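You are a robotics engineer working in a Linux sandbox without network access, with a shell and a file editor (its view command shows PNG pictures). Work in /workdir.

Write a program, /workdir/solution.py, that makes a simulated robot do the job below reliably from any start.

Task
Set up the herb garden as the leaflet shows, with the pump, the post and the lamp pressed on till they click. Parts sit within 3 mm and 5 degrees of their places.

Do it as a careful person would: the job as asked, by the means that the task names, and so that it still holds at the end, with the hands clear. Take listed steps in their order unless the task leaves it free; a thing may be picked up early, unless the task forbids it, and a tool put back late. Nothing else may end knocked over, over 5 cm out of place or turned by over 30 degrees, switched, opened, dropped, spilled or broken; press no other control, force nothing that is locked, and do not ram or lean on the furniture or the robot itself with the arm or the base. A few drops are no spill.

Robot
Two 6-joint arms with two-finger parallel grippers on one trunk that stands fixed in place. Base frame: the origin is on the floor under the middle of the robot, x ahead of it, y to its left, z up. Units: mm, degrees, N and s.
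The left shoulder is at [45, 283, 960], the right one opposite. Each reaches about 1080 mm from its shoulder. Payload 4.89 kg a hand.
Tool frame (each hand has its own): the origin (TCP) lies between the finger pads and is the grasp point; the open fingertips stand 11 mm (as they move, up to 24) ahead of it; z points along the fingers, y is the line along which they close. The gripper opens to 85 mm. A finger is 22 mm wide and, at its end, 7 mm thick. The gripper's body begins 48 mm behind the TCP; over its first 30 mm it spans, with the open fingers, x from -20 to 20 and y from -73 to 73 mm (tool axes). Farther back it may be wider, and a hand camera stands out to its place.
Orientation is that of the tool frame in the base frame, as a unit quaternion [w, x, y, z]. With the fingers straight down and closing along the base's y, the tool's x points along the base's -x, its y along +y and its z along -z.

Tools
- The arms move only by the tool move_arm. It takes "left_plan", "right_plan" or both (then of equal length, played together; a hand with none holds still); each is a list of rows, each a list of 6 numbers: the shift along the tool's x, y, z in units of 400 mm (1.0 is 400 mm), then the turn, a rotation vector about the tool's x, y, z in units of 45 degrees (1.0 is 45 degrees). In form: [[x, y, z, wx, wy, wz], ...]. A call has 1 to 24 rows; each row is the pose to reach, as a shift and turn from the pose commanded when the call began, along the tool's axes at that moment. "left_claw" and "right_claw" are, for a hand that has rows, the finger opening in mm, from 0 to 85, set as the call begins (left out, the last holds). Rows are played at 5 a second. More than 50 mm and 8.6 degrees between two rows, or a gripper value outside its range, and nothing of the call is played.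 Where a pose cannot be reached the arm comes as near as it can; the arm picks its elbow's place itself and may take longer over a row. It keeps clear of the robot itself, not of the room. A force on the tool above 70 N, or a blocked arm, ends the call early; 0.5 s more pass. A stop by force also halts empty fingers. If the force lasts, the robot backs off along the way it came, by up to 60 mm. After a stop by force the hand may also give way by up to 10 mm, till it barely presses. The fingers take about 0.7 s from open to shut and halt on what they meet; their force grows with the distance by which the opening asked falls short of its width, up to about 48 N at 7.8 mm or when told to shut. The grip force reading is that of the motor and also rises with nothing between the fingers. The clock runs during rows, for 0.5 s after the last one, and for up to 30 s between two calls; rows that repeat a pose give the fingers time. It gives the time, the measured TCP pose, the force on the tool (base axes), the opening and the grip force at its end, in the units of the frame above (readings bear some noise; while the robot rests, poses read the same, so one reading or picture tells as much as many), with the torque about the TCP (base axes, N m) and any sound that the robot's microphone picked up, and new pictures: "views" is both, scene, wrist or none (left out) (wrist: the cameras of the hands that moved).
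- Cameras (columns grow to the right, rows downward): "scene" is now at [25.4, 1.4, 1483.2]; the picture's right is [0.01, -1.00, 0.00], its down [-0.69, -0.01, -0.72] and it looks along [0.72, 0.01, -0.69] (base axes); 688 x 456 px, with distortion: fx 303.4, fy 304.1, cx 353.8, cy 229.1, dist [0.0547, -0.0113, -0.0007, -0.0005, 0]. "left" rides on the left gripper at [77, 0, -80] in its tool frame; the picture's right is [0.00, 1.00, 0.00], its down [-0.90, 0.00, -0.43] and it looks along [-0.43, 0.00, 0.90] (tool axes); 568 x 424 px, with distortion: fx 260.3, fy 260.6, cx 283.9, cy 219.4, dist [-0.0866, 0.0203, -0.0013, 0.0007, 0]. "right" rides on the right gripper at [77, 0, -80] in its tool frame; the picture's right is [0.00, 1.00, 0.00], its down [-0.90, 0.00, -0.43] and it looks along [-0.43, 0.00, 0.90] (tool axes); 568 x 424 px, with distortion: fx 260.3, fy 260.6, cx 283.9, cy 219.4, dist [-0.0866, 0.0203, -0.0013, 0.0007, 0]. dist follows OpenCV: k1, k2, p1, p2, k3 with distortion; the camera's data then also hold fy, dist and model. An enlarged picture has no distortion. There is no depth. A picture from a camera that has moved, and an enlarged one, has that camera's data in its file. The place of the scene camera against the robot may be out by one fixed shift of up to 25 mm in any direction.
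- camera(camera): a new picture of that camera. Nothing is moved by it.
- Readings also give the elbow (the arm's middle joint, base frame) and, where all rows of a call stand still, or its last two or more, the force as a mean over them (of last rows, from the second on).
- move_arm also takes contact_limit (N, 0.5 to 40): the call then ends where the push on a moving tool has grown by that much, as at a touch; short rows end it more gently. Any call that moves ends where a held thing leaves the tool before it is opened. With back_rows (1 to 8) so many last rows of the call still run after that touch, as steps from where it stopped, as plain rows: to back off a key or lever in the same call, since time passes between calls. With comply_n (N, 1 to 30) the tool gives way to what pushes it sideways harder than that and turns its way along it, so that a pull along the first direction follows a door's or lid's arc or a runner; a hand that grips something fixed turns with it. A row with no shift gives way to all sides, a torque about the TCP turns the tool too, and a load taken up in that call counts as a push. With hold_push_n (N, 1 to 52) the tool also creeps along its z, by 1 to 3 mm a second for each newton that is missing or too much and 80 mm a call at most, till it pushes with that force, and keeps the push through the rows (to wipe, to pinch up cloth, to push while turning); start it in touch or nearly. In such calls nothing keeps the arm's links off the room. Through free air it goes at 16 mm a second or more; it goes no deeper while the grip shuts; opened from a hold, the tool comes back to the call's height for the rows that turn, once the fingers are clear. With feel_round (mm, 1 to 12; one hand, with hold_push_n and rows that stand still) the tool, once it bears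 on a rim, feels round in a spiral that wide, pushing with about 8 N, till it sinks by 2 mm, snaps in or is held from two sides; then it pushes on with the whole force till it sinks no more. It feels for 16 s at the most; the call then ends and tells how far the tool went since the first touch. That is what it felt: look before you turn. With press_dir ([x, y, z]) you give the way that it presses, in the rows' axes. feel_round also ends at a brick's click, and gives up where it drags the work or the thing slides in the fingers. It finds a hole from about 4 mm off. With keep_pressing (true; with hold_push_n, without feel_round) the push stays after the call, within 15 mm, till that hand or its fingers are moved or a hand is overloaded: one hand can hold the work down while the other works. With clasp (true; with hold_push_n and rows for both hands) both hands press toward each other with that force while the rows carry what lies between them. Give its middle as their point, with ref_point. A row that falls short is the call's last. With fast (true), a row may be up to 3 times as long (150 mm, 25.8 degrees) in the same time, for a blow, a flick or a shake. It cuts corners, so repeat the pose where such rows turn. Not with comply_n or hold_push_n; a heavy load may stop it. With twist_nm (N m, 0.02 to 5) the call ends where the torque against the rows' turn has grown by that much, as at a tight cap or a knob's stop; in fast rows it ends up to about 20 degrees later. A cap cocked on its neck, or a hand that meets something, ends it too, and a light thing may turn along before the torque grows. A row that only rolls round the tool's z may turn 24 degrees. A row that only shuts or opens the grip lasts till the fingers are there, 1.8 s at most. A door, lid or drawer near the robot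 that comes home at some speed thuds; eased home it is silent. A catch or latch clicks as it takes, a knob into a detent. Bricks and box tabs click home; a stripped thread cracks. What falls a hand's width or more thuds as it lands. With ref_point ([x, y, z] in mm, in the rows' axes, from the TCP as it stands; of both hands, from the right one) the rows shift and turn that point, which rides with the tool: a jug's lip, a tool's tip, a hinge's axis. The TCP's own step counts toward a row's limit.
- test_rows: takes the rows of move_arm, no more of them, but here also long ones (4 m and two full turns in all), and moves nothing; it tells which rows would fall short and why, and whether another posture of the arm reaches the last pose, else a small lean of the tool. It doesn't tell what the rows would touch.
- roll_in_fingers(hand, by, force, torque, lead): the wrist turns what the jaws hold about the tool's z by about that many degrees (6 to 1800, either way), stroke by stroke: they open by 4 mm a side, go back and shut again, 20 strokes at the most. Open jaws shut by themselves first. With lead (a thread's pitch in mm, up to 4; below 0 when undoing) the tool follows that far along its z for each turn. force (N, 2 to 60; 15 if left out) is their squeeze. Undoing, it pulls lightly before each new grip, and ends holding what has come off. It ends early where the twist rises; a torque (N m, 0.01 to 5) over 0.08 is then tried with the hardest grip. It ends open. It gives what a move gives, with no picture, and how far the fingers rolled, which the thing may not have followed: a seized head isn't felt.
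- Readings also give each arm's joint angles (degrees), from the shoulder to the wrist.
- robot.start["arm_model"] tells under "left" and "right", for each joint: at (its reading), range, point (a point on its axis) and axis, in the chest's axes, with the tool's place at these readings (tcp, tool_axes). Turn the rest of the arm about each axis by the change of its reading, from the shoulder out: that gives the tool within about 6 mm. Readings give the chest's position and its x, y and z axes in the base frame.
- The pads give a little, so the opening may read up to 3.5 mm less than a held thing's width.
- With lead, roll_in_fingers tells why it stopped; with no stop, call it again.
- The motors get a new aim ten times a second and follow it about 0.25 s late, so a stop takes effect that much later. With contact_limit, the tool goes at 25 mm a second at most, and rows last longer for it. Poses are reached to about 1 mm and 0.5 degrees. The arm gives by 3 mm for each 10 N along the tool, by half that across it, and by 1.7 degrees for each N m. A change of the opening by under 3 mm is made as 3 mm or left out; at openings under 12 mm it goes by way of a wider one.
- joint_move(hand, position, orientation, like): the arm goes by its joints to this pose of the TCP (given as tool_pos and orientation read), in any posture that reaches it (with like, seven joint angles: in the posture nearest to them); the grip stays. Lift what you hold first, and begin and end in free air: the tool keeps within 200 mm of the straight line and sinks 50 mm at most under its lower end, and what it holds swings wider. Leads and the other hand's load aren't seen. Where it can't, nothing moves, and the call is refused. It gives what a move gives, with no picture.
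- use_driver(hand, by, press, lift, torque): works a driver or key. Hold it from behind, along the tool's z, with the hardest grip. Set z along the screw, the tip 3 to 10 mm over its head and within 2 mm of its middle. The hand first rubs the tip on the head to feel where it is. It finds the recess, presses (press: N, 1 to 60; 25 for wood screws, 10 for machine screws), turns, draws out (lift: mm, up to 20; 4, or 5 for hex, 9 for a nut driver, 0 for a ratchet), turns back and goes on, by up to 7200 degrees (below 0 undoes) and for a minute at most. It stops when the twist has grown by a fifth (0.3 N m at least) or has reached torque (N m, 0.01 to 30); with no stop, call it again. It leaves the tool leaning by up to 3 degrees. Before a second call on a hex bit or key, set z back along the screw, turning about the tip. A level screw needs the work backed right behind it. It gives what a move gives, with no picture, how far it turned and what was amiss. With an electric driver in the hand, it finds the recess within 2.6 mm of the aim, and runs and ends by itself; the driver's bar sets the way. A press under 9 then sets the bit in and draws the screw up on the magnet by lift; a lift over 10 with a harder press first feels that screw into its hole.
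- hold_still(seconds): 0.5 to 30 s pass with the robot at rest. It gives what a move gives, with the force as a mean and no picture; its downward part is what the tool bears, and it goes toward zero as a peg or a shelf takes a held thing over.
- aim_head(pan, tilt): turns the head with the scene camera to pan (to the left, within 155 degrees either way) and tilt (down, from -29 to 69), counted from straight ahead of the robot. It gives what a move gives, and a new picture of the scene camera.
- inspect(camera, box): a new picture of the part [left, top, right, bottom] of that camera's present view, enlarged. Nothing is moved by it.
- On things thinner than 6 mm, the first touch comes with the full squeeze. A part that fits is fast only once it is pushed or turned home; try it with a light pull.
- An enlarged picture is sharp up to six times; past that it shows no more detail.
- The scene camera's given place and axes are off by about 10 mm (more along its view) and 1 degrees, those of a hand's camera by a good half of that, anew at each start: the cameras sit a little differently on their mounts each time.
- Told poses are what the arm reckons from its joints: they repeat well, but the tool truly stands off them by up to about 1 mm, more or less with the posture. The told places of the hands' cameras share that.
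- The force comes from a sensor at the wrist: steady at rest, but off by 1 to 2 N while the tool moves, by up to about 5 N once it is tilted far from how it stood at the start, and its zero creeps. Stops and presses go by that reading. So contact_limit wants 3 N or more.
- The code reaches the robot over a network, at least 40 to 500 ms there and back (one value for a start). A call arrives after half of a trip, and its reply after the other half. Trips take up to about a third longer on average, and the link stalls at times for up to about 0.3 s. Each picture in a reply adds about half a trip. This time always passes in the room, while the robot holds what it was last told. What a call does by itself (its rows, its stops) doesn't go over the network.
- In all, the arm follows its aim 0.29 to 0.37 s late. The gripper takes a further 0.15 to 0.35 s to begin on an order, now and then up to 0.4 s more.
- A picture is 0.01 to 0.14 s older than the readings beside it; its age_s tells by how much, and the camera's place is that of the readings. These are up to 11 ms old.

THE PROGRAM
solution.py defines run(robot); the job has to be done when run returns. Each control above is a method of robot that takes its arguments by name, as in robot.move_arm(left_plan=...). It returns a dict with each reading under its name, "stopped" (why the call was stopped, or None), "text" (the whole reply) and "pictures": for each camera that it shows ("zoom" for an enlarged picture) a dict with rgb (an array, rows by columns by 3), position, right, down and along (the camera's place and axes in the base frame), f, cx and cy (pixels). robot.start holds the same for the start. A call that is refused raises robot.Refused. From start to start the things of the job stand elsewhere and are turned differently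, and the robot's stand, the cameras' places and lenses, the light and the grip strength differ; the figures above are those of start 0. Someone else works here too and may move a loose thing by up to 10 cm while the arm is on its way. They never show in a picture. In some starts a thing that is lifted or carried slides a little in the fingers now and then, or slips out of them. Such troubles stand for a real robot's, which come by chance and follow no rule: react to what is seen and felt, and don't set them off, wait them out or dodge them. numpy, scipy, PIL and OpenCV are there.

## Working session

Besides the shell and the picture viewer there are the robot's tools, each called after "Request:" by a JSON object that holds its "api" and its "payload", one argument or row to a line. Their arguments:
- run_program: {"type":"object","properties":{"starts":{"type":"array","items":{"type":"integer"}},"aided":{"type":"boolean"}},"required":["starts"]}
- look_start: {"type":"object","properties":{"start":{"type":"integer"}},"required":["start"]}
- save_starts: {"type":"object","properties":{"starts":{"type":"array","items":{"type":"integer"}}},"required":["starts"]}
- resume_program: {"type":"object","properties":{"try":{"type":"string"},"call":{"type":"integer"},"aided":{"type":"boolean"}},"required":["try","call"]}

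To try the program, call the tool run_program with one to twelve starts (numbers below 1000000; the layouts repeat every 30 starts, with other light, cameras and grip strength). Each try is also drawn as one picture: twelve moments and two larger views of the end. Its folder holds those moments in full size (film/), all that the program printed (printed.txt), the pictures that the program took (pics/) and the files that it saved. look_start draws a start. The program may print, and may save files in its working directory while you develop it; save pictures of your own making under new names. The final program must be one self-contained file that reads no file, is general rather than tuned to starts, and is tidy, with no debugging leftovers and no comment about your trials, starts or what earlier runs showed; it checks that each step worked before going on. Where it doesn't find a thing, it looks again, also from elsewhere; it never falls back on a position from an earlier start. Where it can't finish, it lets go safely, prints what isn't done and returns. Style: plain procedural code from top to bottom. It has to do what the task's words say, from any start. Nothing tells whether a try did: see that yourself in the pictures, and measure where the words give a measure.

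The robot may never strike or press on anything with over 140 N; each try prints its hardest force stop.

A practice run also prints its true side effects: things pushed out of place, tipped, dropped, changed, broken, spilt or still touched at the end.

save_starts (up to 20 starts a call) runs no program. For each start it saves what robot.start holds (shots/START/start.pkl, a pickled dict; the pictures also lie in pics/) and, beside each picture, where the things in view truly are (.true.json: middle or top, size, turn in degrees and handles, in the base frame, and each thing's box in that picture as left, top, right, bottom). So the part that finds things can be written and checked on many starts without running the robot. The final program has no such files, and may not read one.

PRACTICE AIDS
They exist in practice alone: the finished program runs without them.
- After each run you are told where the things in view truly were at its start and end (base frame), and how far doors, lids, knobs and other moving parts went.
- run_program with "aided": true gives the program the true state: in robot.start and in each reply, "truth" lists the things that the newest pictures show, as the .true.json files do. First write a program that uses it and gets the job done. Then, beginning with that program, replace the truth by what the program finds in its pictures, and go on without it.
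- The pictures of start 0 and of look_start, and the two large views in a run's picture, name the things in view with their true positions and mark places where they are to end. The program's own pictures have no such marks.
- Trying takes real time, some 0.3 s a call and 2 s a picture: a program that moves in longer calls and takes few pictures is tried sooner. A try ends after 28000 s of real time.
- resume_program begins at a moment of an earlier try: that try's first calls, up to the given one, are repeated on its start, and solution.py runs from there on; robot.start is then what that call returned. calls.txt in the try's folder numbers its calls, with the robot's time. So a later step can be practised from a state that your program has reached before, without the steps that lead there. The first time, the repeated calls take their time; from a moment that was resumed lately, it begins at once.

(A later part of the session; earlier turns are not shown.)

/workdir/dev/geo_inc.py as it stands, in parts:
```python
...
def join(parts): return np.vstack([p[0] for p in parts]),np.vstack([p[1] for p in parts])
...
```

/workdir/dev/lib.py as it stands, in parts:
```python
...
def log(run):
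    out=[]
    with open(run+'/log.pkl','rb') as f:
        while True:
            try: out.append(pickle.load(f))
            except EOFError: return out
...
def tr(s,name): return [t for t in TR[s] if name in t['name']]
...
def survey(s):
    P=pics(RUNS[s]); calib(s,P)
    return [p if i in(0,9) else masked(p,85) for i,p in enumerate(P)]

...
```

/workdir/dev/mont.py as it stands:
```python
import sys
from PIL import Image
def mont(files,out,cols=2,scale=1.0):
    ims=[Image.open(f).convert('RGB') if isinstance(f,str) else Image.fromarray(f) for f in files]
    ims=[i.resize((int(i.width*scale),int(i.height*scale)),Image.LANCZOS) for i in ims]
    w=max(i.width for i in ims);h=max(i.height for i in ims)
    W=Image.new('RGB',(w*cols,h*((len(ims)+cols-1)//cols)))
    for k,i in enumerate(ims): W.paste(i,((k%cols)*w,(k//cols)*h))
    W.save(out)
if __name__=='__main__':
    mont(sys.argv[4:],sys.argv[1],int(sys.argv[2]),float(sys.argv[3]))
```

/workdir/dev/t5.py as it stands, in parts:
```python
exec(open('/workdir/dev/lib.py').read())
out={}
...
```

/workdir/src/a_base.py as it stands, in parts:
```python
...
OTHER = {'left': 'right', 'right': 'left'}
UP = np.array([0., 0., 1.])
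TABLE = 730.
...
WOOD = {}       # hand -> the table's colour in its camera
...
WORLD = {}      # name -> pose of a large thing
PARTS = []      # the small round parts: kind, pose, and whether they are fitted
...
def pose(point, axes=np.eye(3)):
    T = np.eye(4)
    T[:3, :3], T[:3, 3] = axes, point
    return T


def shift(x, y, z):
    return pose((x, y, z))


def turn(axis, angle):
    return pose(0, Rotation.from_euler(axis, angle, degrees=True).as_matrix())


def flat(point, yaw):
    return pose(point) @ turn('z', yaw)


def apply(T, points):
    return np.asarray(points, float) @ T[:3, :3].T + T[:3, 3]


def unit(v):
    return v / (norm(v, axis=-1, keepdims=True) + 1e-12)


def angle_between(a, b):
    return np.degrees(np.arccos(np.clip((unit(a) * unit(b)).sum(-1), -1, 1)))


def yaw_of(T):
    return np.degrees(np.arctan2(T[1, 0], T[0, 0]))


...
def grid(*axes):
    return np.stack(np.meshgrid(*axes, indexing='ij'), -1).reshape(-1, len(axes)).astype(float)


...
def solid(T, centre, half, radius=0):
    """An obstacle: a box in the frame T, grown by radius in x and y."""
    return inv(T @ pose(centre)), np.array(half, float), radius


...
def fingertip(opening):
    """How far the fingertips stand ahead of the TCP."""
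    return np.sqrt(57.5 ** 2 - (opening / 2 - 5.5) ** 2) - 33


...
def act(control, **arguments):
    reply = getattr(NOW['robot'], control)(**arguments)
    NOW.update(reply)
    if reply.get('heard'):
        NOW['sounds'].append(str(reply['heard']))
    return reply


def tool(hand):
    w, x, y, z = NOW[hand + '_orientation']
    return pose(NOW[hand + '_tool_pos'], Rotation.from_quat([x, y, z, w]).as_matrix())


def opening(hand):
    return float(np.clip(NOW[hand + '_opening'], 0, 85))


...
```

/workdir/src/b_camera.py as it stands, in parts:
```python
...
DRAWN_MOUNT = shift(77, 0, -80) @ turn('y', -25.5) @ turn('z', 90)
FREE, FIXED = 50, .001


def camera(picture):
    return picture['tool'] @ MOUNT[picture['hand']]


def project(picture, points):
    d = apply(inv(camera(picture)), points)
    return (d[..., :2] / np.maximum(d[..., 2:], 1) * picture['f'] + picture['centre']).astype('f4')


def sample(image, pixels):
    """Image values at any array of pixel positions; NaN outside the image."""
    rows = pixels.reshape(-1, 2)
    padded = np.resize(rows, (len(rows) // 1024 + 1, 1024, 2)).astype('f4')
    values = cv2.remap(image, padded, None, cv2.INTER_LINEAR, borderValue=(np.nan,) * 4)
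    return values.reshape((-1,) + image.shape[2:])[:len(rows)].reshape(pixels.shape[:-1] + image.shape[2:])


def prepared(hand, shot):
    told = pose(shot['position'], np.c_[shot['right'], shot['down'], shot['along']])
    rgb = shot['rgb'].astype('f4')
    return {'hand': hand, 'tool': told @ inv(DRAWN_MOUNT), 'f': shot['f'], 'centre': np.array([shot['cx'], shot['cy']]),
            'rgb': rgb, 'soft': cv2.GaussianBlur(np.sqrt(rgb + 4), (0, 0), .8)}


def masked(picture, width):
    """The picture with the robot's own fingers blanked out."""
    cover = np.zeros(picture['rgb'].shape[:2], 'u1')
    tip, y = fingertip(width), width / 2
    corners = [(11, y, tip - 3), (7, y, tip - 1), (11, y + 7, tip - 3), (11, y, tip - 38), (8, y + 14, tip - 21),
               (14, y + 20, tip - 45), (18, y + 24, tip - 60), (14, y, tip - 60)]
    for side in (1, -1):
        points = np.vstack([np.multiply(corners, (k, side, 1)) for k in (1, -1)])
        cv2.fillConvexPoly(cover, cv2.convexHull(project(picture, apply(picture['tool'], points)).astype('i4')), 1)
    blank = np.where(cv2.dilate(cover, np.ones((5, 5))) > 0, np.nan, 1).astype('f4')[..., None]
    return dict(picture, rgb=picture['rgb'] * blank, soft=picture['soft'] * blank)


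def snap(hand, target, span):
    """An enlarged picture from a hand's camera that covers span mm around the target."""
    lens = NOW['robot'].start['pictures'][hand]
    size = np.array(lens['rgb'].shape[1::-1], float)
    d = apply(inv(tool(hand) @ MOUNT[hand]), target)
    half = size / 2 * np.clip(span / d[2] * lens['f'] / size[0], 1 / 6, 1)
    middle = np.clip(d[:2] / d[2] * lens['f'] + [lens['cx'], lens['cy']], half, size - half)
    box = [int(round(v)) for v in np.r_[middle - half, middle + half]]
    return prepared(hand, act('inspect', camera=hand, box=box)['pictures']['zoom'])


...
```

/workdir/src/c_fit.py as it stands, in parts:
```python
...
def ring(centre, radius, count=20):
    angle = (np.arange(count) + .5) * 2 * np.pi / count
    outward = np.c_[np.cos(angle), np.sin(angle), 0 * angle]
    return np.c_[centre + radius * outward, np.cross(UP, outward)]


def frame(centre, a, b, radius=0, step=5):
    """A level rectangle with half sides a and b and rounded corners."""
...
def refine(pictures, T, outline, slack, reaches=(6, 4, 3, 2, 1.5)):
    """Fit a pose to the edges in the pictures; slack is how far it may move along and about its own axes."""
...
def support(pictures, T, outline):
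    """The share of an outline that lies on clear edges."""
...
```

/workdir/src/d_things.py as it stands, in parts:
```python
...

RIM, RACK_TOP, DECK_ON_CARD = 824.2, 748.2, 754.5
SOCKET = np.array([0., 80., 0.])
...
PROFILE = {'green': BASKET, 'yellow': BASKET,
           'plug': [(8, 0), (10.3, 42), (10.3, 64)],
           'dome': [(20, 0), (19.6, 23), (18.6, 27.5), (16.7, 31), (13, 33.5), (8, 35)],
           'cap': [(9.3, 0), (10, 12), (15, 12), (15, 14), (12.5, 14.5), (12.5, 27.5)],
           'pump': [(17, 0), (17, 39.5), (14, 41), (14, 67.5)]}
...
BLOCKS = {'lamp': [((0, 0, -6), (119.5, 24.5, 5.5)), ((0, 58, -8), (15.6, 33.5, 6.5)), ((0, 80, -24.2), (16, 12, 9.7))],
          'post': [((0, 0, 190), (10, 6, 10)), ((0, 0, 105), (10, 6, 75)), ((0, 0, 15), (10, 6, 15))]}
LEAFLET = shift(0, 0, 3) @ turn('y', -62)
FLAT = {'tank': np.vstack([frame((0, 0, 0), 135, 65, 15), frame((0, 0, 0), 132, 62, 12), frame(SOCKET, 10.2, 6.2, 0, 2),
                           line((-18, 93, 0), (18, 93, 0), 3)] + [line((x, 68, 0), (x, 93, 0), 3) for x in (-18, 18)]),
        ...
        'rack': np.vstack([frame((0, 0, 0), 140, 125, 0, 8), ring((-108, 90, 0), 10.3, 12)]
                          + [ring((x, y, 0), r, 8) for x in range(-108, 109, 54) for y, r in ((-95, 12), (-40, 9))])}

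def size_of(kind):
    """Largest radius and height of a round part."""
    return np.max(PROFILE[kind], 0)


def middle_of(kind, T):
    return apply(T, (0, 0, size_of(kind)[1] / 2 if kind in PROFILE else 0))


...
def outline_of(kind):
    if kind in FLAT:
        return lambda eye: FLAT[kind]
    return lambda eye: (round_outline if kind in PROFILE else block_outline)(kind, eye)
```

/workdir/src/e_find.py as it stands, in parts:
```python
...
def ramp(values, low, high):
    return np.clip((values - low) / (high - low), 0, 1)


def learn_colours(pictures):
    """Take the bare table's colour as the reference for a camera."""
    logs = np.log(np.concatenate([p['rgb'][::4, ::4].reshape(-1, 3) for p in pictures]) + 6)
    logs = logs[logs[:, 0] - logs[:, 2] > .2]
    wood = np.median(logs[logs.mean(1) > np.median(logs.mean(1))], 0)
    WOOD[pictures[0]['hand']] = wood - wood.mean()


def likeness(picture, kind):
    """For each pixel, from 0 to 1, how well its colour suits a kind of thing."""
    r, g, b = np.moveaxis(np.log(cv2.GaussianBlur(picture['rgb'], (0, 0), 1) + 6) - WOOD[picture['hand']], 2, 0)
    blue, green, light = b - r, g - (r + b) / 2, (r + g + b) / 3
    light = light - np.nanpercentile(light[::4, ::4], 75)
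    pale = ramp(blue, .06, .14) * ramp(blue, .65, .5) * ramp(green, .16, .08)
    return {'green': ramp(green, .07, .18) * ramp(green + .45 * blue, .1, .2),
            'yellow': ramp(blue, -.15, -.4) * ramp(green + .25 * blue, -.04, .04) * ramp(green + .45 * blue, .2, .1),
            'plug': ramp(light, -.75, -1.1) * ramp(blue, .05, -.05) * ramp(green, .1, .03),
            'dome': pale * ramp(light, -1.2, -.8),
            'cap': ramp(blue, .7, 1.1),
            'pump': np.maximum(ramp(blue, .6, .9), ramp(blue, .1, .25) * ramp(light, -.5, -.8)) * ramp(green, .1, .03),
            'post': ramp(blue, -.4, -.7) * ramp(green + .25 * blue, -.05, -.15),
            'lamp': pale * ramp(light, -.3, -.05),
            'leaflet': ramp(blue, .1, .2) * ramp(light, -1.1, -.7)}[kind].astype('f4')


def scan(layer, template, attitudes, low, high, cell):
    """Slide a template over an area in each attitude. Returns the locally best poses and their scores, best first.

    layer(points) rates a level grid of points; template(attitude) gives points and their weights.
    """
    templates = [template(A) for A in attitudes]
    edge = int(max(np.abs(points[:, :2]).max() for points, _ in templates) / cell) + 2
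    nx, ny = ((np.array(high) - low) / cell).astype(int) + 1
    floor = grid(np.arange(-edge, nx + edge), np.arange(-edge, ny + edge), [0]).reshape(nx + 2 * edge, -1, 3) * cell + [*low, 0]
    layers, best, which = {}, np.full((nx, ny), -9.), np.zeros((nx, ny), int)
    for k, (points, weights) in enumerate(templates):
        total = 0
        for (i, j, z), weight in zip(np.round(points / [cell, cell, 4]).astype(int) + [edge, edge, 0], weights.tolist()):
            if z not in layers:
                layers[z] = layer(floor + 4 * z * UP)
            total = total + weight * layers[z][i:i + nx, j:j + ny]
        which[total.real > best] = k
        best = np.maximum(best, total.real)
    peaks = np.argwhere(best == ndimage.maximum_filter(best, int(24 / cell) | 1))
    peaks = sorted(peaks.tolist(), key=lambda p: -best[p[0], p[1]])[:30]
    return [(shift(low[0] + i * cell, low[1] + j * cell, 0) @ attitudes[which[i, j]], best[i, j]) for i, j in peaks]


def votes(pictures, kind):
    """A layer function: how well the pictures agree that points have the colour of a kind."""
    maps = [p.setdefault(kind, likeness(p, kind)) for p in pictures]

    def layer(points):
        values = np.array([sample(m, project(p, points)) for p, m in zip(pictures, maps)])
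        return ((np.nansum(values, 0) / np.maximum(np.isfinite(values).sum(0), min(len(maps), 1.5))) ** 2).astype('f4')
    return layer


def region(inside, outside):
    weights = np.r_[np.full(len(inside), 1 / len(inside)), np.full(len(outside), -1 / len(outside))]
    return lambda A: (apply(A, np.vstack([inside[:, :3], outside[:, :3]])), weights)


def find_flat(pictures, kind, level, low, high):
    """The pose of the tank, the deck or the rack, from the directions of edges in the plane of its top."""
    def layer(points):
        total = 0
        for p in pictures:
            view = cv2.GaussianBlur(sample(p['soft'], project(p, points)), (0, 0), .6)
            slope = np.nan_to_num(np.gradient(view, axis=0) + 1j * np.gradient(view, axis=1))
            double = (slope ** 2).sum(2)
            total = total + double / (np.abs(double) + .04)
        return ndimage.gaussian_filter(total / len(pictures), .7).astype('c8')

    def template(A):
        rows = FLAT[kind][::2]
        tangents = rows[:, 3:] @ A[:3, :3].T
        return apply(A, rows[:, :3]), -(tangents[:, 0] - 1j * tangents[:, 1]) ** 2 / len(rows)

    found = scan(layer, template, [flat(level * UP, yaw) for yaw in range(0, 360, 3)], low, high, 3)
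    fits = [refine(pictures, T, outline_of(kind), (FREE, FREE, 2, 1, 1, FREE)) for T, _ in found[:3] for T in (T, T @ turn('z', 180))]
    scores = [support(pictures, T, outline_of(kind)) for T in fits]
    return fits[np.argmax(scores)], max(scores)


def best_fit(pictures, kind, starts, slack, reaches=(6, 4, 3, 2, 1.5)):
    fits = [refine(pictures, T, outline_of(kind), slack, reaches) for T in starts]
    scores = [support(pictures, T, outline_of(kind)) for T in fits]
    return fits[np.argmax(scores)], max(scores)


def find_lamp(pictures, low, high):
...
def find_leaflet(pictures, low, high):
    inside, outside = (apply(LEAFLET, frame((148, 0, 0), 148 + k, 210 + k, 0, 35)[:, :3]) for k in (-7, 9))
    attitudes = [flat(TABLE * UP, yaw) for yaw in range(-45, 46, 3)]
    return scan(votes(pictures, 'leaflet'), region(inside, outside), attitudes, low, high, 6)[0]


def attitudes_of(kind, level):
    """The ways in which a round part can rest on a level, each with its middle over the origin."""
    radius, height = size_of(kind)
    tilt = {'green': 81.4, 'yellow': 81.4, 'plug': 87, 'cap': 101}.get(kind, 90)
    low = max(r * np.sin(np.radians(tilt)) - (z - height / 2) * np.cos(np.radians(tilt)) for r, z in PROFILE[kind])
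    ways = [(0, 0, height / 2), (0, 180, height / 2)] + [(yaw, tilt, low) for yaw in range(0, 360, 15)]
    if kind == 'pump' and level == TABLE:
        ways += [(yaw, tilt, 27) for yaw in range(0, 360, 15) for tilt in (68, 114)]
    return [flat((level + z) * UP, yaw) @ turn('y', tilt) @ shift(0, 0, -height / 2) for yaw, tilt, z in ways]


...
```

```bash
cd /workdir; python3 - <<'E'
s=open('src/b_camera.py').read()
a=s.index('def masked'); b=s.index('def snap')
s=s[:a]+'''def blanked(picture, bodies):
    """The picture without the pixels that some convex bodies (arrays of points) cover."""
    cover = np.zeros(picture['rgb'].shape[:2], 'u1')
    for points in bodies:
        points = points[apply(inv(camera(picture)), points)[:, 2] > 10]
        if len(points) > 2:
            cv2.fillConvexPoly(cover, cv2.convexHull(project(picture, points).astype('i4')), 1)
    blank = np.where(cv2.dilate(cover, np.ones((5, 5))) > 0, np.nan, 1).astype('f4')[..., None]
    return dict(picture, rgb=picture['rgb'] * blank, soft=picture['soft'] * blank, maps={})


def without_fingers(picture, width):
    tip, y = fingertip(width), width / 2
    corners = np.array([(11, y, tip - 3), (7, y, tip - 1), (11, y + 7, tip - 3), (11, y, tip - 38), (8, y + 14, tip - 21),
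                        (14, y + 20, tip - 45), (18, y + 24, tip - 60), (14, y, tip - 60)])
    return blanked(picture, [apply(picture['tool'], np.vstack([corners * (1, side, 1), corners * (-1, side, 1)]))
                             for side in (1, -1)])


'''+s[b:]
s=s.replace("def snap(hand, target, span):","def snap(hand, target, span, fingers=False):")
s=s.replace("    return prepared(hand, act('inspect', camera=hand, box=box)['pictures']['zoom'])",
"    picture = prepared(hand, act('inspect', camera=hand, box=box)['pictures']['zoom'])\n    return picture if fingers else without_fingers(picture, opening(hand))")
open('src/b_camera.py','w').write(s)

s=open('src/d_things.py').read()
s=s.replace("RIM, RACK_TOP, DECK_ON_CARD = 824.2, 748.2, 754.5","LEVEL = {'tank': 824.2, 'deck': 754.5, 'rack': 748.2, 'card': 735.}")
s=s.replace("for y, r in ((-95, 12), (-40, 9))])}","""for y, r in ((-95, 12), (-40, 9))]),
        'card': frame((0, 0, 0), 145, 145, 0, 8)}
# Boxes (centre, half sides, corner radius) that the hands keep clear of.
BULK = {'tank': [((0, y, -47), (135, 1.5, 47)) for y in (-63.5, 63.5)] + [((x, 0, -47), (1.5, 65, 47)) for x in (-133.5, 133.5)]
        + [((0, 79, -47), (18, 14, 47)), ((0, 0, -90), (135, 65, 4))],
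        'deck': [((0, 0, -6), (120, 50, 6), 15), ((0, -26, 8.7), (6, 19, 8.7))],
        'rack': [((0, 0, -9), (140, 125, 9)), ((0, 90, 11), (17, 13, 11)), ((100, 90, 5), (0, 0, 5), 6)],
        'card': [((0, 0, -2), (145, 145, 2))],
        'leaflet': [((148, 0, -30), (152, 214, 34))],
        'corner': [((0, -1020, 0), (3000, 1000, 3000))], **BLOCKS}
# Tops on which a small part may come to rest: half sides and height.
TOPS = {'rack': (140, 125, 0), 'card': (145, 145, 0), 'tank': (132, 62, -88), 'deck': (135, 65, 0)}""")
s=s.replace("LEAFLET = shift(0, 0, 3) @ turn('y', -62)\n","")
s+='''

def corners_of(name, T):
    """For each box of a large thing, its corners."""
    return [apply(T, box[0] + grid(*[(-1, 1)] * 3) * np.add(box[1], [*box[2:] * 2, 0, 0, 0][:3])) for box in BULK[name]]


def part_solid(kind, T):
    radius, height = size_of(kind)
    return solid(T, (0, 0, height / 2), (0, 0, height / 2), radius)


def obstacles(hand, without=None):
    """All that a hand has to keep clear of, but for one thing (a name or a part)."""
    solids = [solid(np.eye(4), (0, 0, TABLE - 50), (3000, 3000, 50 if 'rack' in WORLD else 260))]
    solids += [solid(T, *box) for name, T in WORLD.items() if name != without for box in BULK[name]]
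    solids += [part_solid(part['kind'], part['pose']) for part in PARTS if part is not without]
    return solids + [solid(tool(OTHER[hand]), (20, 0, -125), (50, 30, 135), 45)]
'''
open('src/d_things.py','w').write(s)

s=open('src/e_find.py').read()
a=s.index('def likeness'); b=s.index('def scan')
s=s[:a]+'''def likeness(picture, kind):
    """For each pixel, from 0 to 1, how well its colour suits a kind of thing."""
    if not picture['maps']:
        r, g, b = np.moveaxis(cv2.GaussianBlur(np.log(picture['rgb'] + 6), (0, 0), 1) - WOOD[picture['hand']], 2, 0)
        blue, green, light = b - r, g - (r + b) / 2, (r + g + b) / 3
        light = light - np.nanpercentile(np.r_[light[::4, ::4].ravel(), 0], 75)
        grey = ramp(blue, .65, .5) * ramp(green, .16, .08)
        maps = {'green': ramp(green, .07, .18) * ramp(green + .45 * blue, .1, .2),
                'yellow': ramp(blue, -.12, -.3) * ramp(green + .25 * blue, -.03, .03) * ramp(green + .45 * blue, .2, .1),
                'plug': ramp(light, -.75, -1.1) * ramp(blue, .05, -.05) * ramp(green, .1, .03),
                'dome': grey * ramp(blue + 3.9 * green, .05, .13) * ramp(blue, -.05, .03) * ramp(light, -1.2, -.8),
                'cap': ramp(blue, .6, 1),
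                'pump': np.maximum(ramp(blue, .5, .8), ramp(blue, 0, .12) * ramp(light, -.55, -.85)) * ramp(green, .1, .03),
                'post': ramp(blue, -.4, -.7) * ramp(green + .25 * blue, -.05, -.15),
                'lamp': grey * ramp(blue, .06, .14) * ramp(light, -.3, -.05),
                'leaflet': ramp(blue, .1, .2) * ramp(light, -1.1, -.7),
                'table': ramp(blue, .2, .12) * ramp(light, -1.2, -.8)}
        picture['maps'] = {name: values.astype('f4') for name, values in maps.items()}
    return picture['maps'][kind]


'''+s[b:]
s=s.replace('''    maps = [p.setdefault(kind, likeness(p, kind)) for p in pictures]

    def layer(points):
        values = np.array([sample(m, project(p, points)) for p, m in zip(pictures, maps)])
        return ((np.nansum(values, 0) / np.maximum(np.isfinite(values).sum(0), min(len(maps), 1.5))) ** 2).astype('f4')''','''    def layer(points):
        values = np.array([sample(likeness(p, kind), project(p, points)) for p in pictures])
        return ((np.nansum(values, 0) / np.maximum(np.isfinite(values).sum(0), min(len(pictures), 1.3))) ** 2).astype('f4')''')
s=s.replace("def find_flat(pictures, kind, level, low, high):","def find_flat(pictures, kind, low, high):")
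s=s.replace('"""The pose of the tank, the deck or the rack, from','"""The pose of the tank, deck, rack or card, from')
s=s.replace("flat(level * UP, yaw) for yaw in range(0, 360, 3)","flat(LEVEL[kind] * UP, yaw) for yaw in range(0, 360, 3)")
s=s.replace('''    fits = [refine(pictures, T, outline_of(kind), (FREE, FREE, 2, 1, 1, FREE)) for T, _ in found[:3] for T in (T, T @ turn('z', 180))]
    scores = [support(pictures, T, outline_of(kind)) for T in fits]
    return fits[np.argmax(scores)], max(scores)
''','''    starts = [T @ turn('z', angle) for T, _ in found[:3] for angle in (0, 180)]
    return best_fit(pictures, kind, starts, (FREE, FREE, 2, 1, 1, FREE) if kind == 'deck' else LEVELLED)
''')
s=s.replace('''    inside, outside = (apply(LEAFLET, frame((148, 0, 0), 148 + k, 210 + k, 0, 35)[:, :3]) for k in (-7, 9))
    attitudes = [flat(TABLE * UP, yaw) for''','''    inside, outside = (frame((148, 0, 0), 148 + k, 210 + k, 0, 35) for k in (-7, 9))
    attitudes = [flat((TABLE + 3) * UP, yaw) @ turn('y', -62) for''')
a=s.index('def attitudes_of')
s=s[:a]+'''def find_corner(pictures):
    """The front right corner of the table."""
    bare = votes(pictures, 'table')(grid(range(450, 1000, 5), range(-750, 250, 5), [TABLE]).reshape(110, 200, 3)) > .3
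    front = 450 + 5 * np.argmax(bare[:, 70:].mean(1) > .3)
    return shift(front, -750 + 5 * np.argmax(bare[50:].mean(0) > .3), TABLE)


def levels_at(spot):
    """The heights at which a small part near a spot may rest."""
    levels, covered = [], False
    for name in set(TOPS) & set(WORLD):
        beyond = (np.abs(apply(inv(WORLD[name]), (*spot, WORLD[name][2, 3]))[:2]) - TOPS[name][:2]).max()
        levels += [round(WORLD[name][2, 3] + TOPS[name][2])] * bool(beyond < 15)
        covered = covered or beyond < -25
    return sorted(levels + [TABLE] * (not covered))


def attitudes_of(kind, level):
    """The ways in which a round part can rest on a level, in groups; each has its middle over the origin."""
    height = size_of(kind)[1]
    tilt = {'green': 81.4, 'yellow': 81.4, 'plug': 87, 'cap': 101}.get(kind, 90)
    axle = max(r * np.sin(np.radians(tilt)) - (z - height / 2) * np.cos(np.radians(tilt)) for r, z in PROFILE[kind])
    ways = [(0, height / 2), (180, height / 2), (tilt, axle)]
    if level == round(LEVEL['rack']) and kind not in ('dome', 'pump'):
        ways += [(0, height / 2 - 13)]
    if level == TABLE and kind == 'pump':
        ways += [(68, 27), (114, 27)]
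    return [[flat((level + z) * UP, yaw) @ turn('y', tilt) @ shift(0, 0, -height / 2)
             for yaw in range(0, 360, 15 if tilt % 180 else 360)] for tilt, z in ways]


def contrast(pictures, kind, T):
    """How much more the colour of a kind shows just inside a round part's outline than around it."""
    hull = apply(T, np.vstack([ring((0, 0, z), r, 16)[:, :3] for r, z in PROFILE[kind]]))
    total = np.zeros(4)
    for p in pictures:
        corners = cv2.convexHull(project(p, hull))[:, 0]
        lengths = np.r_[0, np.cumsum(norm(corners - np.roll(corners, -1, 0), axis=1))]
        border = np.transpose([np.interp(np.linspace(0, lengths[-1], 41), lengths, np.r_[c, c[0]]) for c in corners.T])
        outward = unit(np.diff(border, axis=0))[:, ::-1] * [1, -1] * p['f'] / norm(camera(p)[:3, 3] - T[:3, 3])
        inner, outer = (sample(likeness(p, kind), (border[1:] + border[:-1]) / 2 + k * outward) for k in (-3.5, 3))
        total += [np.nansum(inner), np.isfinite(inner).sum(), np.nansum(outer), np.isfinite(outer).sum()]
    return total[0] / max(total[1], 30) - total[2] / max(total[3], 30)


def belief(pictures, kind, T):
    return (support(pictures, T, outline_of(kind)) + contrast(pictures, kind, T)) / 2


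def settle(pictures, kind, T, reaches=(4, 3, 2, 1.5)):
    """Fit a round part that stands or lies near a pose."""
    slack = (4, 4, 1, .5, .5, FIXED) if abs(T[2, 2]) > .95 else (2, 4, 4, 8, 4, FIXED)
    return refine(pictures, T, outline_of(kind), slack, reaches)


def find_round(pictures, kind, low, high, count):
    """The likeliest parts of a round kind in an area, as (pose, belief), best first."""
    radius, height = size_of(kind)
    inside = np.vstack([ring((0, 0, z), np.interp(z, *np.transpose(PROFILE[kind])[::-1]) - 4, 6)
                        for z in np.linspace(5, height - 5, 4)])
    outside = np.vstack([ring((0, 0, z), radius + 6, 10) for z in (4, height / 2, height - 4)]
                        + [ring((0, 0, z), radius / 2, 3) for z in (-7, height + 7)])
    layer, template = votes(pictures, kind), region(inside, outside)
    levels = {level for spot in grid(*np.linspace(low, high, 7).T) for level in levels_at(spot)}
    attitudes = [A for level in levels for group in attitudes_of(kind, level) for A in group[::2]]
    found = []
    for rough, score in scan(layer, template, attitudes, low, high, 2.5)[:count + 3]:
        spot = middle_of(kind, rough)[:2]
        if score < .1 or any(norm(middle_of(kind, T)[:2] - spot) < 1.7 * radius for T, _ in found):
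            continue
        starts = [scan(layer, template, half, spot - 16, spot + 16, 2)[0][0] for level in levels_at(spot)
                  for group in attitudes_of(kind, level) for half in (group[:12], group[12:]) if half]
        fits = [settle(pictures, kind, T) for T in starts]
        beliefs = [belief(pictures, kind, T) + .04 * (T[2, 2] > .95) for T in fits]
        found.append((settle(pictures, kind, fits[np.argmax(beliefs)]), max(beliefs)))
    return sorted(found, key=lambda fit: -fit[1])


def uncluttered(pictures, names=('tank', 'leaflet', 'post')):
    """The pictures without the large things, which hide small parts or look like them."""
    bodies = [np.vstack(corners_of(name, WORLD[name])) for name in names if name in WORLD]
    return [blanked(p, bodies) for p in pictures]
'''
open('src/e_find.py','w').write(s)
s=open('src/b_camera.py').read()
s=s.replace("FREE, FIXED = 50, .001","FREE, FIXED = 50, .001\nLEVELLED = (FREE, FREE, 1, .1, .1, FREE)")
s=s.replace("'rgb': rgb, 'soft': cv2.GaussianBlur(np.sqrt(rgb + 4), (0, 0), .8)}","'rgb': rgb, 'soft': cv2.GaussianBlur(np.sqrt(rgb + 4), (0, 0), .8), 'maps': {}}")
open('src/b_camera.py','w').write(s)
s=open('dev/lib.py').read().replace('masked(p,85)','without_fingers(p,85)'); open('dev/lib.py','w').write(s)
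E
cat > dev/t4.py <<'E'
exec(open('/workdir/dev/lib.py').read())
NAMES={'green':'green','yellow':'yellow','plug':'plug','dome':'dome','cap':'stopper','pump':'pump'}
COUNT={'green':3,'yellow':2,'plug':5,'dome':5,'cap':1,'pump':1}
for s in map(int,sys.argv[1:]):
    P=survey(s); R=P[1:6]; L=P[10:14]; learn_colours(R); learn_colours(L); t0=time.time(); out=[]; WORLD.clear(); PARTS.clear()
    WORLD['tank']=find_flat(R+L,'tank',(620,-150),(1020,250))[0]; WORLD['rack']=find_flat(R,'rack',(650,-430),(950,-130))[0]
    WORLD['deck']=find_flat(L,'deck',(600,150),(950,560))[0]; WORLD['card'],cs=find_flat(L,'card',(650,200),(950,560))
    WORLD['post']=WORLD['rack']@shift(0,90,-13); WORLD['leaflet']=find_leaflet([P[5],P[13]],(900,-250),(1300,350))[0]
    WORLD['lamp']=find_lamp(L,(750,150),(1080,580))[0]; WORLD['corner']=find_corner(R+[without_fingers(P[0],85)])
    R=uncluttered(R)
    for k,n in COUNT.items():
        F=find_round(R,k,(570,-620),(1100,60),n); ts=tr(s,NAMES[k]); o=k[:3]+':'
        for j,(T,sc) in enumerate(F[:n+1]):
            c=middle_of(k,T); tilt=angle_between(T[:3,2],UP); t=min(ts,key=lambda t:norm(c-t['centre'])) if ts else None
            ok=t and norm(c-t['centre'])<5.5 and abs(tilt-t['tilt'])<12
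            if j<n: PARTS.append({'kind':k,'pose':T,'fitted':False})
            if j>=n-1 or not ok: o+=' '+('|' if j==n else '')+'%d'%(sc*100)+('' if ok or j==n else '[%d,%d,%d t%d%s]'%(*c,tilt,' vs %d,%d,%d t%d'%(*t['centre'],t['tilt']) if t and norm(c-t['centre'])<25 else ''))
        out.append(o+'!'*(len(F)<n))
    pickle.dump((WORLD,PARTS),open('/workdir/dev/w%d.pkl'%s,'wb'))
    print(s,' '.join(out),WORLD['corner'][:2,3].astype(int),WORLD['card'][:2,3].astype(int),round(yaw_of(WORLD['card']))%90,'%.1f'%cs,'%.0fs'%(time.time()-t0),flush=True)
E
export OMP_NUM_THREADS=1; (timeout 560 python3 dev/t4.py $(seq 0 14) > /tmp/o1 & timeout 560 python3 dev/t4.py $(seq 15 29) > /tmp/o2; wait); cat /tmp/o1 /tmp/o2
```

```text
0 gre: 64[674,-334,777 t0 vs 675,-334,764 t0] yel: 57[673,-228,777 t0 vs 675,-226,764 t0] plu: 70[729,-336,780 t0 vs 730,-334,767 t0] 70[729,-336,780 t0 vs 730,-334,767 t0] 68[729,-390,780 t0 vs 730,-388,767 t0] 67[729,-283,781 t179 vs 730,-280,767 t0] 61[729,-174,780 t0 vs 730,-172,767 t0] |61 dom: 68 |22 cap: 90 |14 pum: 87 |37 [ 580 -590] [769 369] 1 0.8 8s
1 gre: 90 yel: 90 |29 plu: 82 |37 dom: 71 cap: 95 |55 pum: 77 |33 [ 580 -590] [774 389] 14 0.4 8s
2 gre: 69[676,-280,777 t0 vs 675,-280,764 t0] yel: 90 plu: 73[731,-388,780 t0 vs 730,-388,767 t0] 70[731,-280,780 t0 vs 730,-280,767 t0] 66[731,-226,780 t0 vs 730,-226,767 t0] |41 dom: 71 |24 cap: 88 |55 pum: 79 |48 [ 580 -590] [783 364] 1 0.6 9s
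3 gre: 64[673,-283,776 t0 vs 675,-284,764 t0] 56 yel: 59[674,-176,777 t0 vs 675,-176,764 t0] 58[675,-338,776 t0 vs 675,-338,764 t0] plu: 68[729,-339,781 t179 vs 730,-338,767 t0] 66[729,-285,781 t179 vs 730,-284,767 t0] |30 dom: 76[875,-485,748 t89] 71 |28 cap: 90 |60 pum: 81 |43 [ 580 -535] [765 356] 5 0.6 9s
4 gre: 64[674,-384,775 t0 vs 675,-384,764 t0] yel: 62[674,-437,775 t0 vs 675,-438,764 t0] plu: 73[729,-331,777 t0 vs 730,-330,767 t0] 73[729,-277,777 t0 vs 730,-276,767 t0] 72[729,-277,777 t0 vs 730,-276,767 t0] |69 dom: 74 cap: 90 |63 pum: 73 |31 [ 580 -640] [797 285] 14 0.8 8s
5 gre: 66[672,-172,777 t0 vs 675,-172,764 t0] 59[607,-299,759 t0 vs 613,-298,759 t0] yel: 89 |30 plu: 72[673,-333,780 t179 vs 675,-334,767 t0] 69[728,-280,779 t0 vs 730,-280,767 t0] 65[727,-226,779 t0 vs 730,-226,767 t0] |31 dom: 74 cap: 71[855,-173,761 t179 vs 860,-172,750 t0] |59 pum: 76 |44 [ 580 -590] [746 347] 0 0.7 9s
6 gre: 68[676,-331,776 t0 vs 675,-334,764 t0] 64[676,-278,777 t0 vs 675,-280,764 t0] yel: 61[675,-225,777 t0 vs 675,-226,764 t0] plu: 77[730,-170,779 t0 vs 730,-172,767 t0] |29 dom: 75 |20 cap: 92 |59 pum: 75[867,-350,765 t90] |35 [ 580 -585] [766 393] 89 0.7 9s
7 gre: 67[674,-123,776 t0 vs 675,-122,764 t0] |30 yel: 62[675,-338,776 t0 vs 675,-338,764 t0] plu: 69[730,-123,780 t0 vs 730,-122,767 t0] 68[730,-176,780 t0 vs 730,-176,767 t0] 68[730,-176,780 t0 vs 730,-176,767 t0] 66[730,-284,780 t0 vs 730,-284,767 t0] |64 dom: 76[858,-461,748 t179] |42 cap: 89 |53 pum: 73 |31 [ 580 -540] [802 408] 9 0.8 9s
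8 gre: 88 yel: 85 plu: 71 |71 dom: 69 cap: 88 |54 pum: 74 |31 [ 630 -640] [819 319] 81 0.7 8s
9 gre: 92 yel: 91 |27 plu: 89 |89 dom: 73 cap: 93 |53 pum: 74 |47 [ 580 -585] [804 387] 5 0.6 9s
10 gre: 66[725,-123,777 t0 vs 725,-122,764 t0] 66[726,-281,776 t0 vs 725,-284,764 t0] yel: 58[726,-336,776 t0 vs 725,-338,764 t0] plu: 74[780,-282,780 t0 vs 780,-284,767 t0] 67[780,-121,781 t0 vs 780,-122,767 t0] |65 dom: 72 |39 cap: 88 |65 pum: 69 |32 [ 630 -535] [826 431] 87 0.7 8s
11 gre: 59[672,-174,776 t0 vs 675,-172,764 t0] 58[673,-280,777 t0 vs 675,-280,764 t0] yel: 85 plu: 68[729,-389,780 t0 vs 730,-388,767 t0] 66[728,-281,781 t179 vs 730,-280,767 t0] 63[728,-172,780 t0 vs 730,-172,767 t0] 63[728,-226,781 t179 vs 730,-226,767 t0] |63 dom: 64 |28 cap: 87 |59 pum: 75 |47 [ 580 -590] [757 389] 1 0.7 9s
12 gre: 65[723,-282,777 t0 vs 725,-284,764 t0] 65[723,-121,776 t0 vs 725,-122,764 t0] yel: 91 plu: 74[779,-336,780 t0 vs 780,-338,767 t0] 73[779,-282,780 t0 vs 780,-284,767 t0] |72 dom: 75[871,-473,747 t179] |30 cap: 84 |58 pum: 70 |42 [ 630 -535] [812 441] 7 0.7 10s
13 gre: 65[675,-329,776 t0 vs 675,-330,764 t0] 63[675,-222,777 t0 vs 675,-222,764 t0] 62[676,-383,777 t0 vs 675,-384,764 t0] yel: 90 plu: 71[731,-331,779 t0 vs 730,-330,767 t0] |32 dom: 69[868,-551,748 t179] 68 |38 cap: 91 |60 pum: 72 |36 [ 580 -640] [760 292] 89 0.7 11s
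14 gre: 87 yel: 85 plu: 81 |22 dom: 63 cap: 88 |42 pum: 73 |45 [ 630 -585] [815 314] 6 0.8 10s
15 gre: 93 |25 yel: 89 plu: 81 |79 dom: 78 cap: 91[910,-121,748 t0] |35 pum: 81[936,-302,764 t87] |32 [ 630 -535] [836 400] 4 0.8 9s
16 gre: 92 |32 yel: 87 plu: 85 |85 dom: 79 |29 cap: 87 |59 pum: 67 |37 [ 630 -540] [832 430] 9 0.8 9s
17 gre: 87 yel: 85 plu: 78 |78 dom: 72 |27 cap: 88 |46 pum: 70 |42 [ 580 -585] [793 352] 87 0.8 9s
18 gre: 63[675,-123,776 t0 vs 675,-122,764 t0] yel: 86 plu: 76 |76 dom: 79 |33 cap: 93[860,-123,748 t0] |54 pum: 69[1001,-254,744 t91] |38 [ 580 -540] [809 431] 1 0.7 9s
19 gre: 87 yel: 86 |27 plu: 73 |43 dom: 75[868,-452,747 t179] |32 cap: 88[912,-50,742 t0] |51 pum: 66[1006,-200,745 t90] |32 [ 580 -540] [813 439] 85 0.7 9s
20 gre: 67[673,-331,777 t0 vs 675,-334,764 t0] 66[675,-171,776 t0 vs 675,-172,764 t0] 62[676,-280,777 t0 vs 675,-280,764 t0] yel: 76 |34 plu: 71[729,-387,781 t0 vs 730,-388,767 t0] 70[729,-279,781 t0 vs 730,-280,767 t0] 69[729,-171,781 t0 vs 730,-172,767 t0] 66[729,-225,781 t0 vs 730,-226,767 t0] |37 dom: 67 cap: 85 |44 pum: 71 |45 [ 580 -590] [796 342] 0 0.8 9s
21 gre: 68[725,-122,777 t0 vs 725,-122,764 t0] yel: 69[725,-336,776 t0 vs 725,-338,764 t0] |28 plu: 75[779,-283,781 t0 vs 780,-284,767 t0] 64[780,-122,781 t0 vs 780,-122,767 t0] 63[780,-176,781 t0 vs 780,-176,767 t0] 63[780,-176,781 t0 vs 780,-176,767 t0] |61 dom: 72[879,-451,748 t179] cap: 70[906,-124,762 t179 vs 910,-122,750 t0] |41 pum: 79[969,-313,756 t114] |40 [ 630 -540] [805 387] 4 0.7 8s
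22 gre: 92 yel: 60[675,-436,775 t0 vs 675,-438,764 t0] plu: 90 |29 dom: 71 cap: 93 |59 pum: 79[884,-391,764 t91] |32 [ 580 -640] [819 322] 84 0.8 8s
23 gre: 70[724,-282,777 t0 vs 725,-284,764 t0] 69[724,-123,777 t0 vs 725,-122,764 t0] 61[724,-226,776 t0 vs 725,-230,764 t0] yel: 62[724,-174,776 t0 vs 725,-176,764 t0] |34 plu: 77[779,-282,780 t0 vs 780,-284,767 t0] |30 dom: 76 cap: 90 |54 pum: 72 |47 [ 630 -535] [800 434] 89 0.7 9s
24 gre: 67[725,-281,777 t0 vs 725,-280,764 t0] 66[724,-335,776 t0 vs 725,-334,764 t0] yel: 61[725,-227,777 t0 vs 725,-226,764 t0] plu: 78[779,-336,780 t0 vs 780,-334,767 t0] 76[779,-389,780 t0 vs 780,-388,767 t0] |67 dom: 78 cap: 92 |37 pum: 84 |41 [ 630 -590] [828 361] 6 0.7 9s
25 gre: 66[673,-282,774 t0 vs 675,-284,764 t0] 63[674,-124,775 t0 vs 675,-122,764 t0] |28 yel: 92 |25 plu: 70[728,-338,780 t179 vs 730,-338,767 t0] 69[728,-283,777 t0 vs 730,-284,767 t0] 69[728,-283,777 t0 vs 730,-284,767 t0] 68[728,-121,777 t0 vs 730,-122,767 t0] 68[728,-230,777 t0 vs 730,-230,767 t0] |67 dom: 75 |32 cap: 89 |58 pum: 75 |51 [ 580 -535] [781 448] 83 0.7 9s
26 gre: 62[672,-123,776 t0 vs 675,-122,764 t0] 54[599,-300,759 t0 vs 605,-297,759 t0] yel: 88 plu: 75 |17 dom: 66 |23 cap: 90 |56 pum: 78 |46 [ 580 -540] [781 433] 87 0.8 10s
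27 gre: 67[675,-277,777 t0 vs 675,-280,764 t0] 66[677,-169,776 t0 vs 675,-172,764 t0] yel: 51 |32 plu: 73[730,-386,780 t0 vs 730,-388,767 t0] |67 dom: 71 cap: 66[858,-171,761 t179 vs 860,-172,750 t0] |57 pum: 76 |33 [ 580 -585] [777 354] 89 0.8 10s
28 gre: 67[724,-386,776 t0 vs 725,-384,764 t0] 67[725,-224,777 t0 vs 725,-222,764 t0] yel: 85 plu: 75[780,-387,780 t0 vs 780,-384,767 t0] 74[779,-440,781 t0 vs 780,-438,767 t0] 73[780,-279,780 t0 vs 780,-276,767 t0] |70 dom: 75 cap: 88 |48 pum: 70 |31 [ 630 -640] [841 334] 10 0.8 9s
29 gre: 93 |30 yel: 94 plu: 83 |29 dom: 75[765,-444,747 t179] cap: 91 |26 pum: 89 |48 [ 580 -535] [775 432] 0 0.8 9s
```

```bash
cd /workdir; python3 - <<'E'
s=open('src/e_find.py').read()
s=s.replace("if level == round(LEVEL['rack']) and","if abs(level - LEVEL['rack']) < 4 and")
s=s.replace('''        if score < .1 or any(norm(middle_of(kind, T)[:2] - spot) < 1.7 * radius for T, _ in found):
            continue
''','''        if score < .1:
            break
''')
s=s.replace('''    return sorted(found, key=lambda fit: -fit[1])
''','''    found.sort(key=lambda fit: -fit[1])
    return [(T, score) for k, (T, score) in enumerate(found)
            if all(norm(middle_of(kind, T) - middle_of(kind, U)) > 1.8 * radius for U, _ in found[:k])]
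''')
s=s.replace("[:count + 3]","[:2 * count + 2]")
open('src/e_find.py','w').write(s)
s=open('dev/t4.py').read()
s=s.replace(",WORLD['corner'][:2,3].astype(int),WORLD['card'][:2,3].astype(int),round(yaw_of(WORLD['card']))%90,'%.1f'%cs","")
open('dev/t4.py','w').write(s)
E
export OMP_NUM_THREADS=1; (timeout 560 python3 dev/t4.py $(seq 0 14) > /tmp/o1 & timeout 560 python3 dev/t4.py $(seq 15 29) > /tmp/o2; wait); cat /tmp/o1 /tmp/o2
```

```text
0 gre: 78 yel: 86 plu: 79 |29 dom: 68 |22 cap: 90 |14 pum: 87 |37 10s
1 gre: 90 yel: 90 plu: 82 |37 dom: 71 cap: 95 |55 pum: 77 |33 11s
2 gre: 88 yel: 90 plu: 73 |25 dom: 71 |24 cap: 88 |55 pum: 79 |48 11s
3 gre: 56 yel: 84 plu: 78 |30 dom: 76[875,-485,748 t89] 71 |31 cap: 90 |60 pum: 81 |43 10s
4 gre: 91 yel: 62[674,-437,775 t0 vs 675,-438,764 t0] plu: 81 |30 dom: 74 cap: 90 |63 pum: 73 |31 10s
5 gre: 59[607,-299,759 t0 vs 613,-298,759 t0] yel: 89 |30 plu: 79 |31 dom: 74 cap: 94 |59 pum: 76 |44 11s
6 gre: 84 yel: 91 plu: 92 |30 dom: 75 |20 cap: 92 |59 pum: 75[867,-350,765 t90] |35 11s
7 gre: 67[674,-123,776 t0 vs 675,-122,764 t0] yel: 89 plu: 75 |22 dom: 76[858,-461,748 t179] |42 cap: 89 |53 pum: 73 |31 11s
8 gre: 88 yel: 85 plu: 71 |31 dom: 69 cap: 88 |54 pum: 74 |31 10s
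9 gre: 92 yel: 91 plu: 89 |22 dom: 73 cap: 93 |53 pum: 74 |47 11s
10 gre: 66[725,-123,777 t0 vs 725,-122,764 t0] yel: 87 plu: 75 |38 dom: 72 |39 cap: 88 |66 pum: 69 |38 11s
11 gre: 83 yel: 85 plu: 75 |28 dom: 64 |28 cap: 87 |59 pum: 75 |47 11s
12 gre: 85 yel: 91 plu: 72 |39 dom: 75[871,-473,747 t179] |30 cap: 84 |58 pum: 70 |43 10s
13 gre: 91 yel: 90 plu: 88 |32 dom: 69[868,-551,748 t179] 68 |38 cap: 91 |60 pum: 72 |36 12s
14 gre: 87 yel: 85 plu: 81 |28 dom: 63 cap: 88 |42 pum: 73 |45 10s
15 gre: 93 |25 yel: 89 plu: 79 |24 dom: 78 cap: 91[910,-121,748 t0] |35 pum: 81[936,-302,764 t87] |32 10s
16 gre: 92 yel: 87 plu: 78 |20 dom: 79 |30 cap: 87 |59 pum: 67 |37 11s
17 gre: 87 yel: 85 plu: 78 |27 dom: 72 |30 cap: 88 |46 pum: 70 |42 10s
18 gre: 63[675,-123,776 t0 vs 675,-122,764 t0] yel: 86 plu: 76 |31 dom: 79 |33 cap: 93[860,-123,748 t0] |54 pum: 69[1001,-254,744 t91] |38 10s
19 gre: 87 yel: 86 plu: 73 |31 dom: 75[868,-452,747 t179] |32 cap: 88[912,-50,742 t0] |51 pum: 66[1006,-200,745 t90] |32 11s
20 gre: 84 yel: 79 plu: 78 |37 dom: 67 cap: 85 |44 pum: 71 |45 10s
21 gre: 85 yel: 84 plu: 73 |22 dom: 72[879,-451,748 t179] cap: 88 |41 pum: 79[969,-313,756 t114] |40 10s
22 gre: 92 yel: 60[675,-436,775 t0 vs 675,-438,764 t0] plu: 90 |44 dom: 71 cap: 93 |59 pum: 79[884,-391,764 t91] |32 10s
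23 gre: 69[724,-123,777 t0 vs 725,-122,764 t0] yel: 84 plu: 79 |30 dom: 76 cap: 90 |54 pum: 72 |47 11s
24 gre: 92 yel: 87 plu: 84 |24 dom: 78 cap: 92 |37 pum: 84 |41 11s
25 gre: 88 |28 yel: 92 |25 plu: 79 |24 dom: 75 |33 cap: 89 |58 pum: 75 |51 11s
26 gre: 62[672,-123,776 t0 vs 675,-122,764 t0] 54[599,-300,759 t0 vs 605,-297,759 t0] yel: 88 plu: 75 |29 dom: 66 |23 cap: 90 |56 pum: 78 |46 11s
27 gre: 91 yel: 51 plu: 85 |27 dom: 71 cap: 94 |57 pum: 76 |33 10s
28 gre: 92 yel: 85 plu: 83 |26 dom: 75 cap: 88 |48 pum: 70 |32 10s
29 gre: 93 |30 yel: 94 plu: 83 |32 dom: 75[765,-444,747 t179] cap: 91 |26 pum: 89 |48 10s
```

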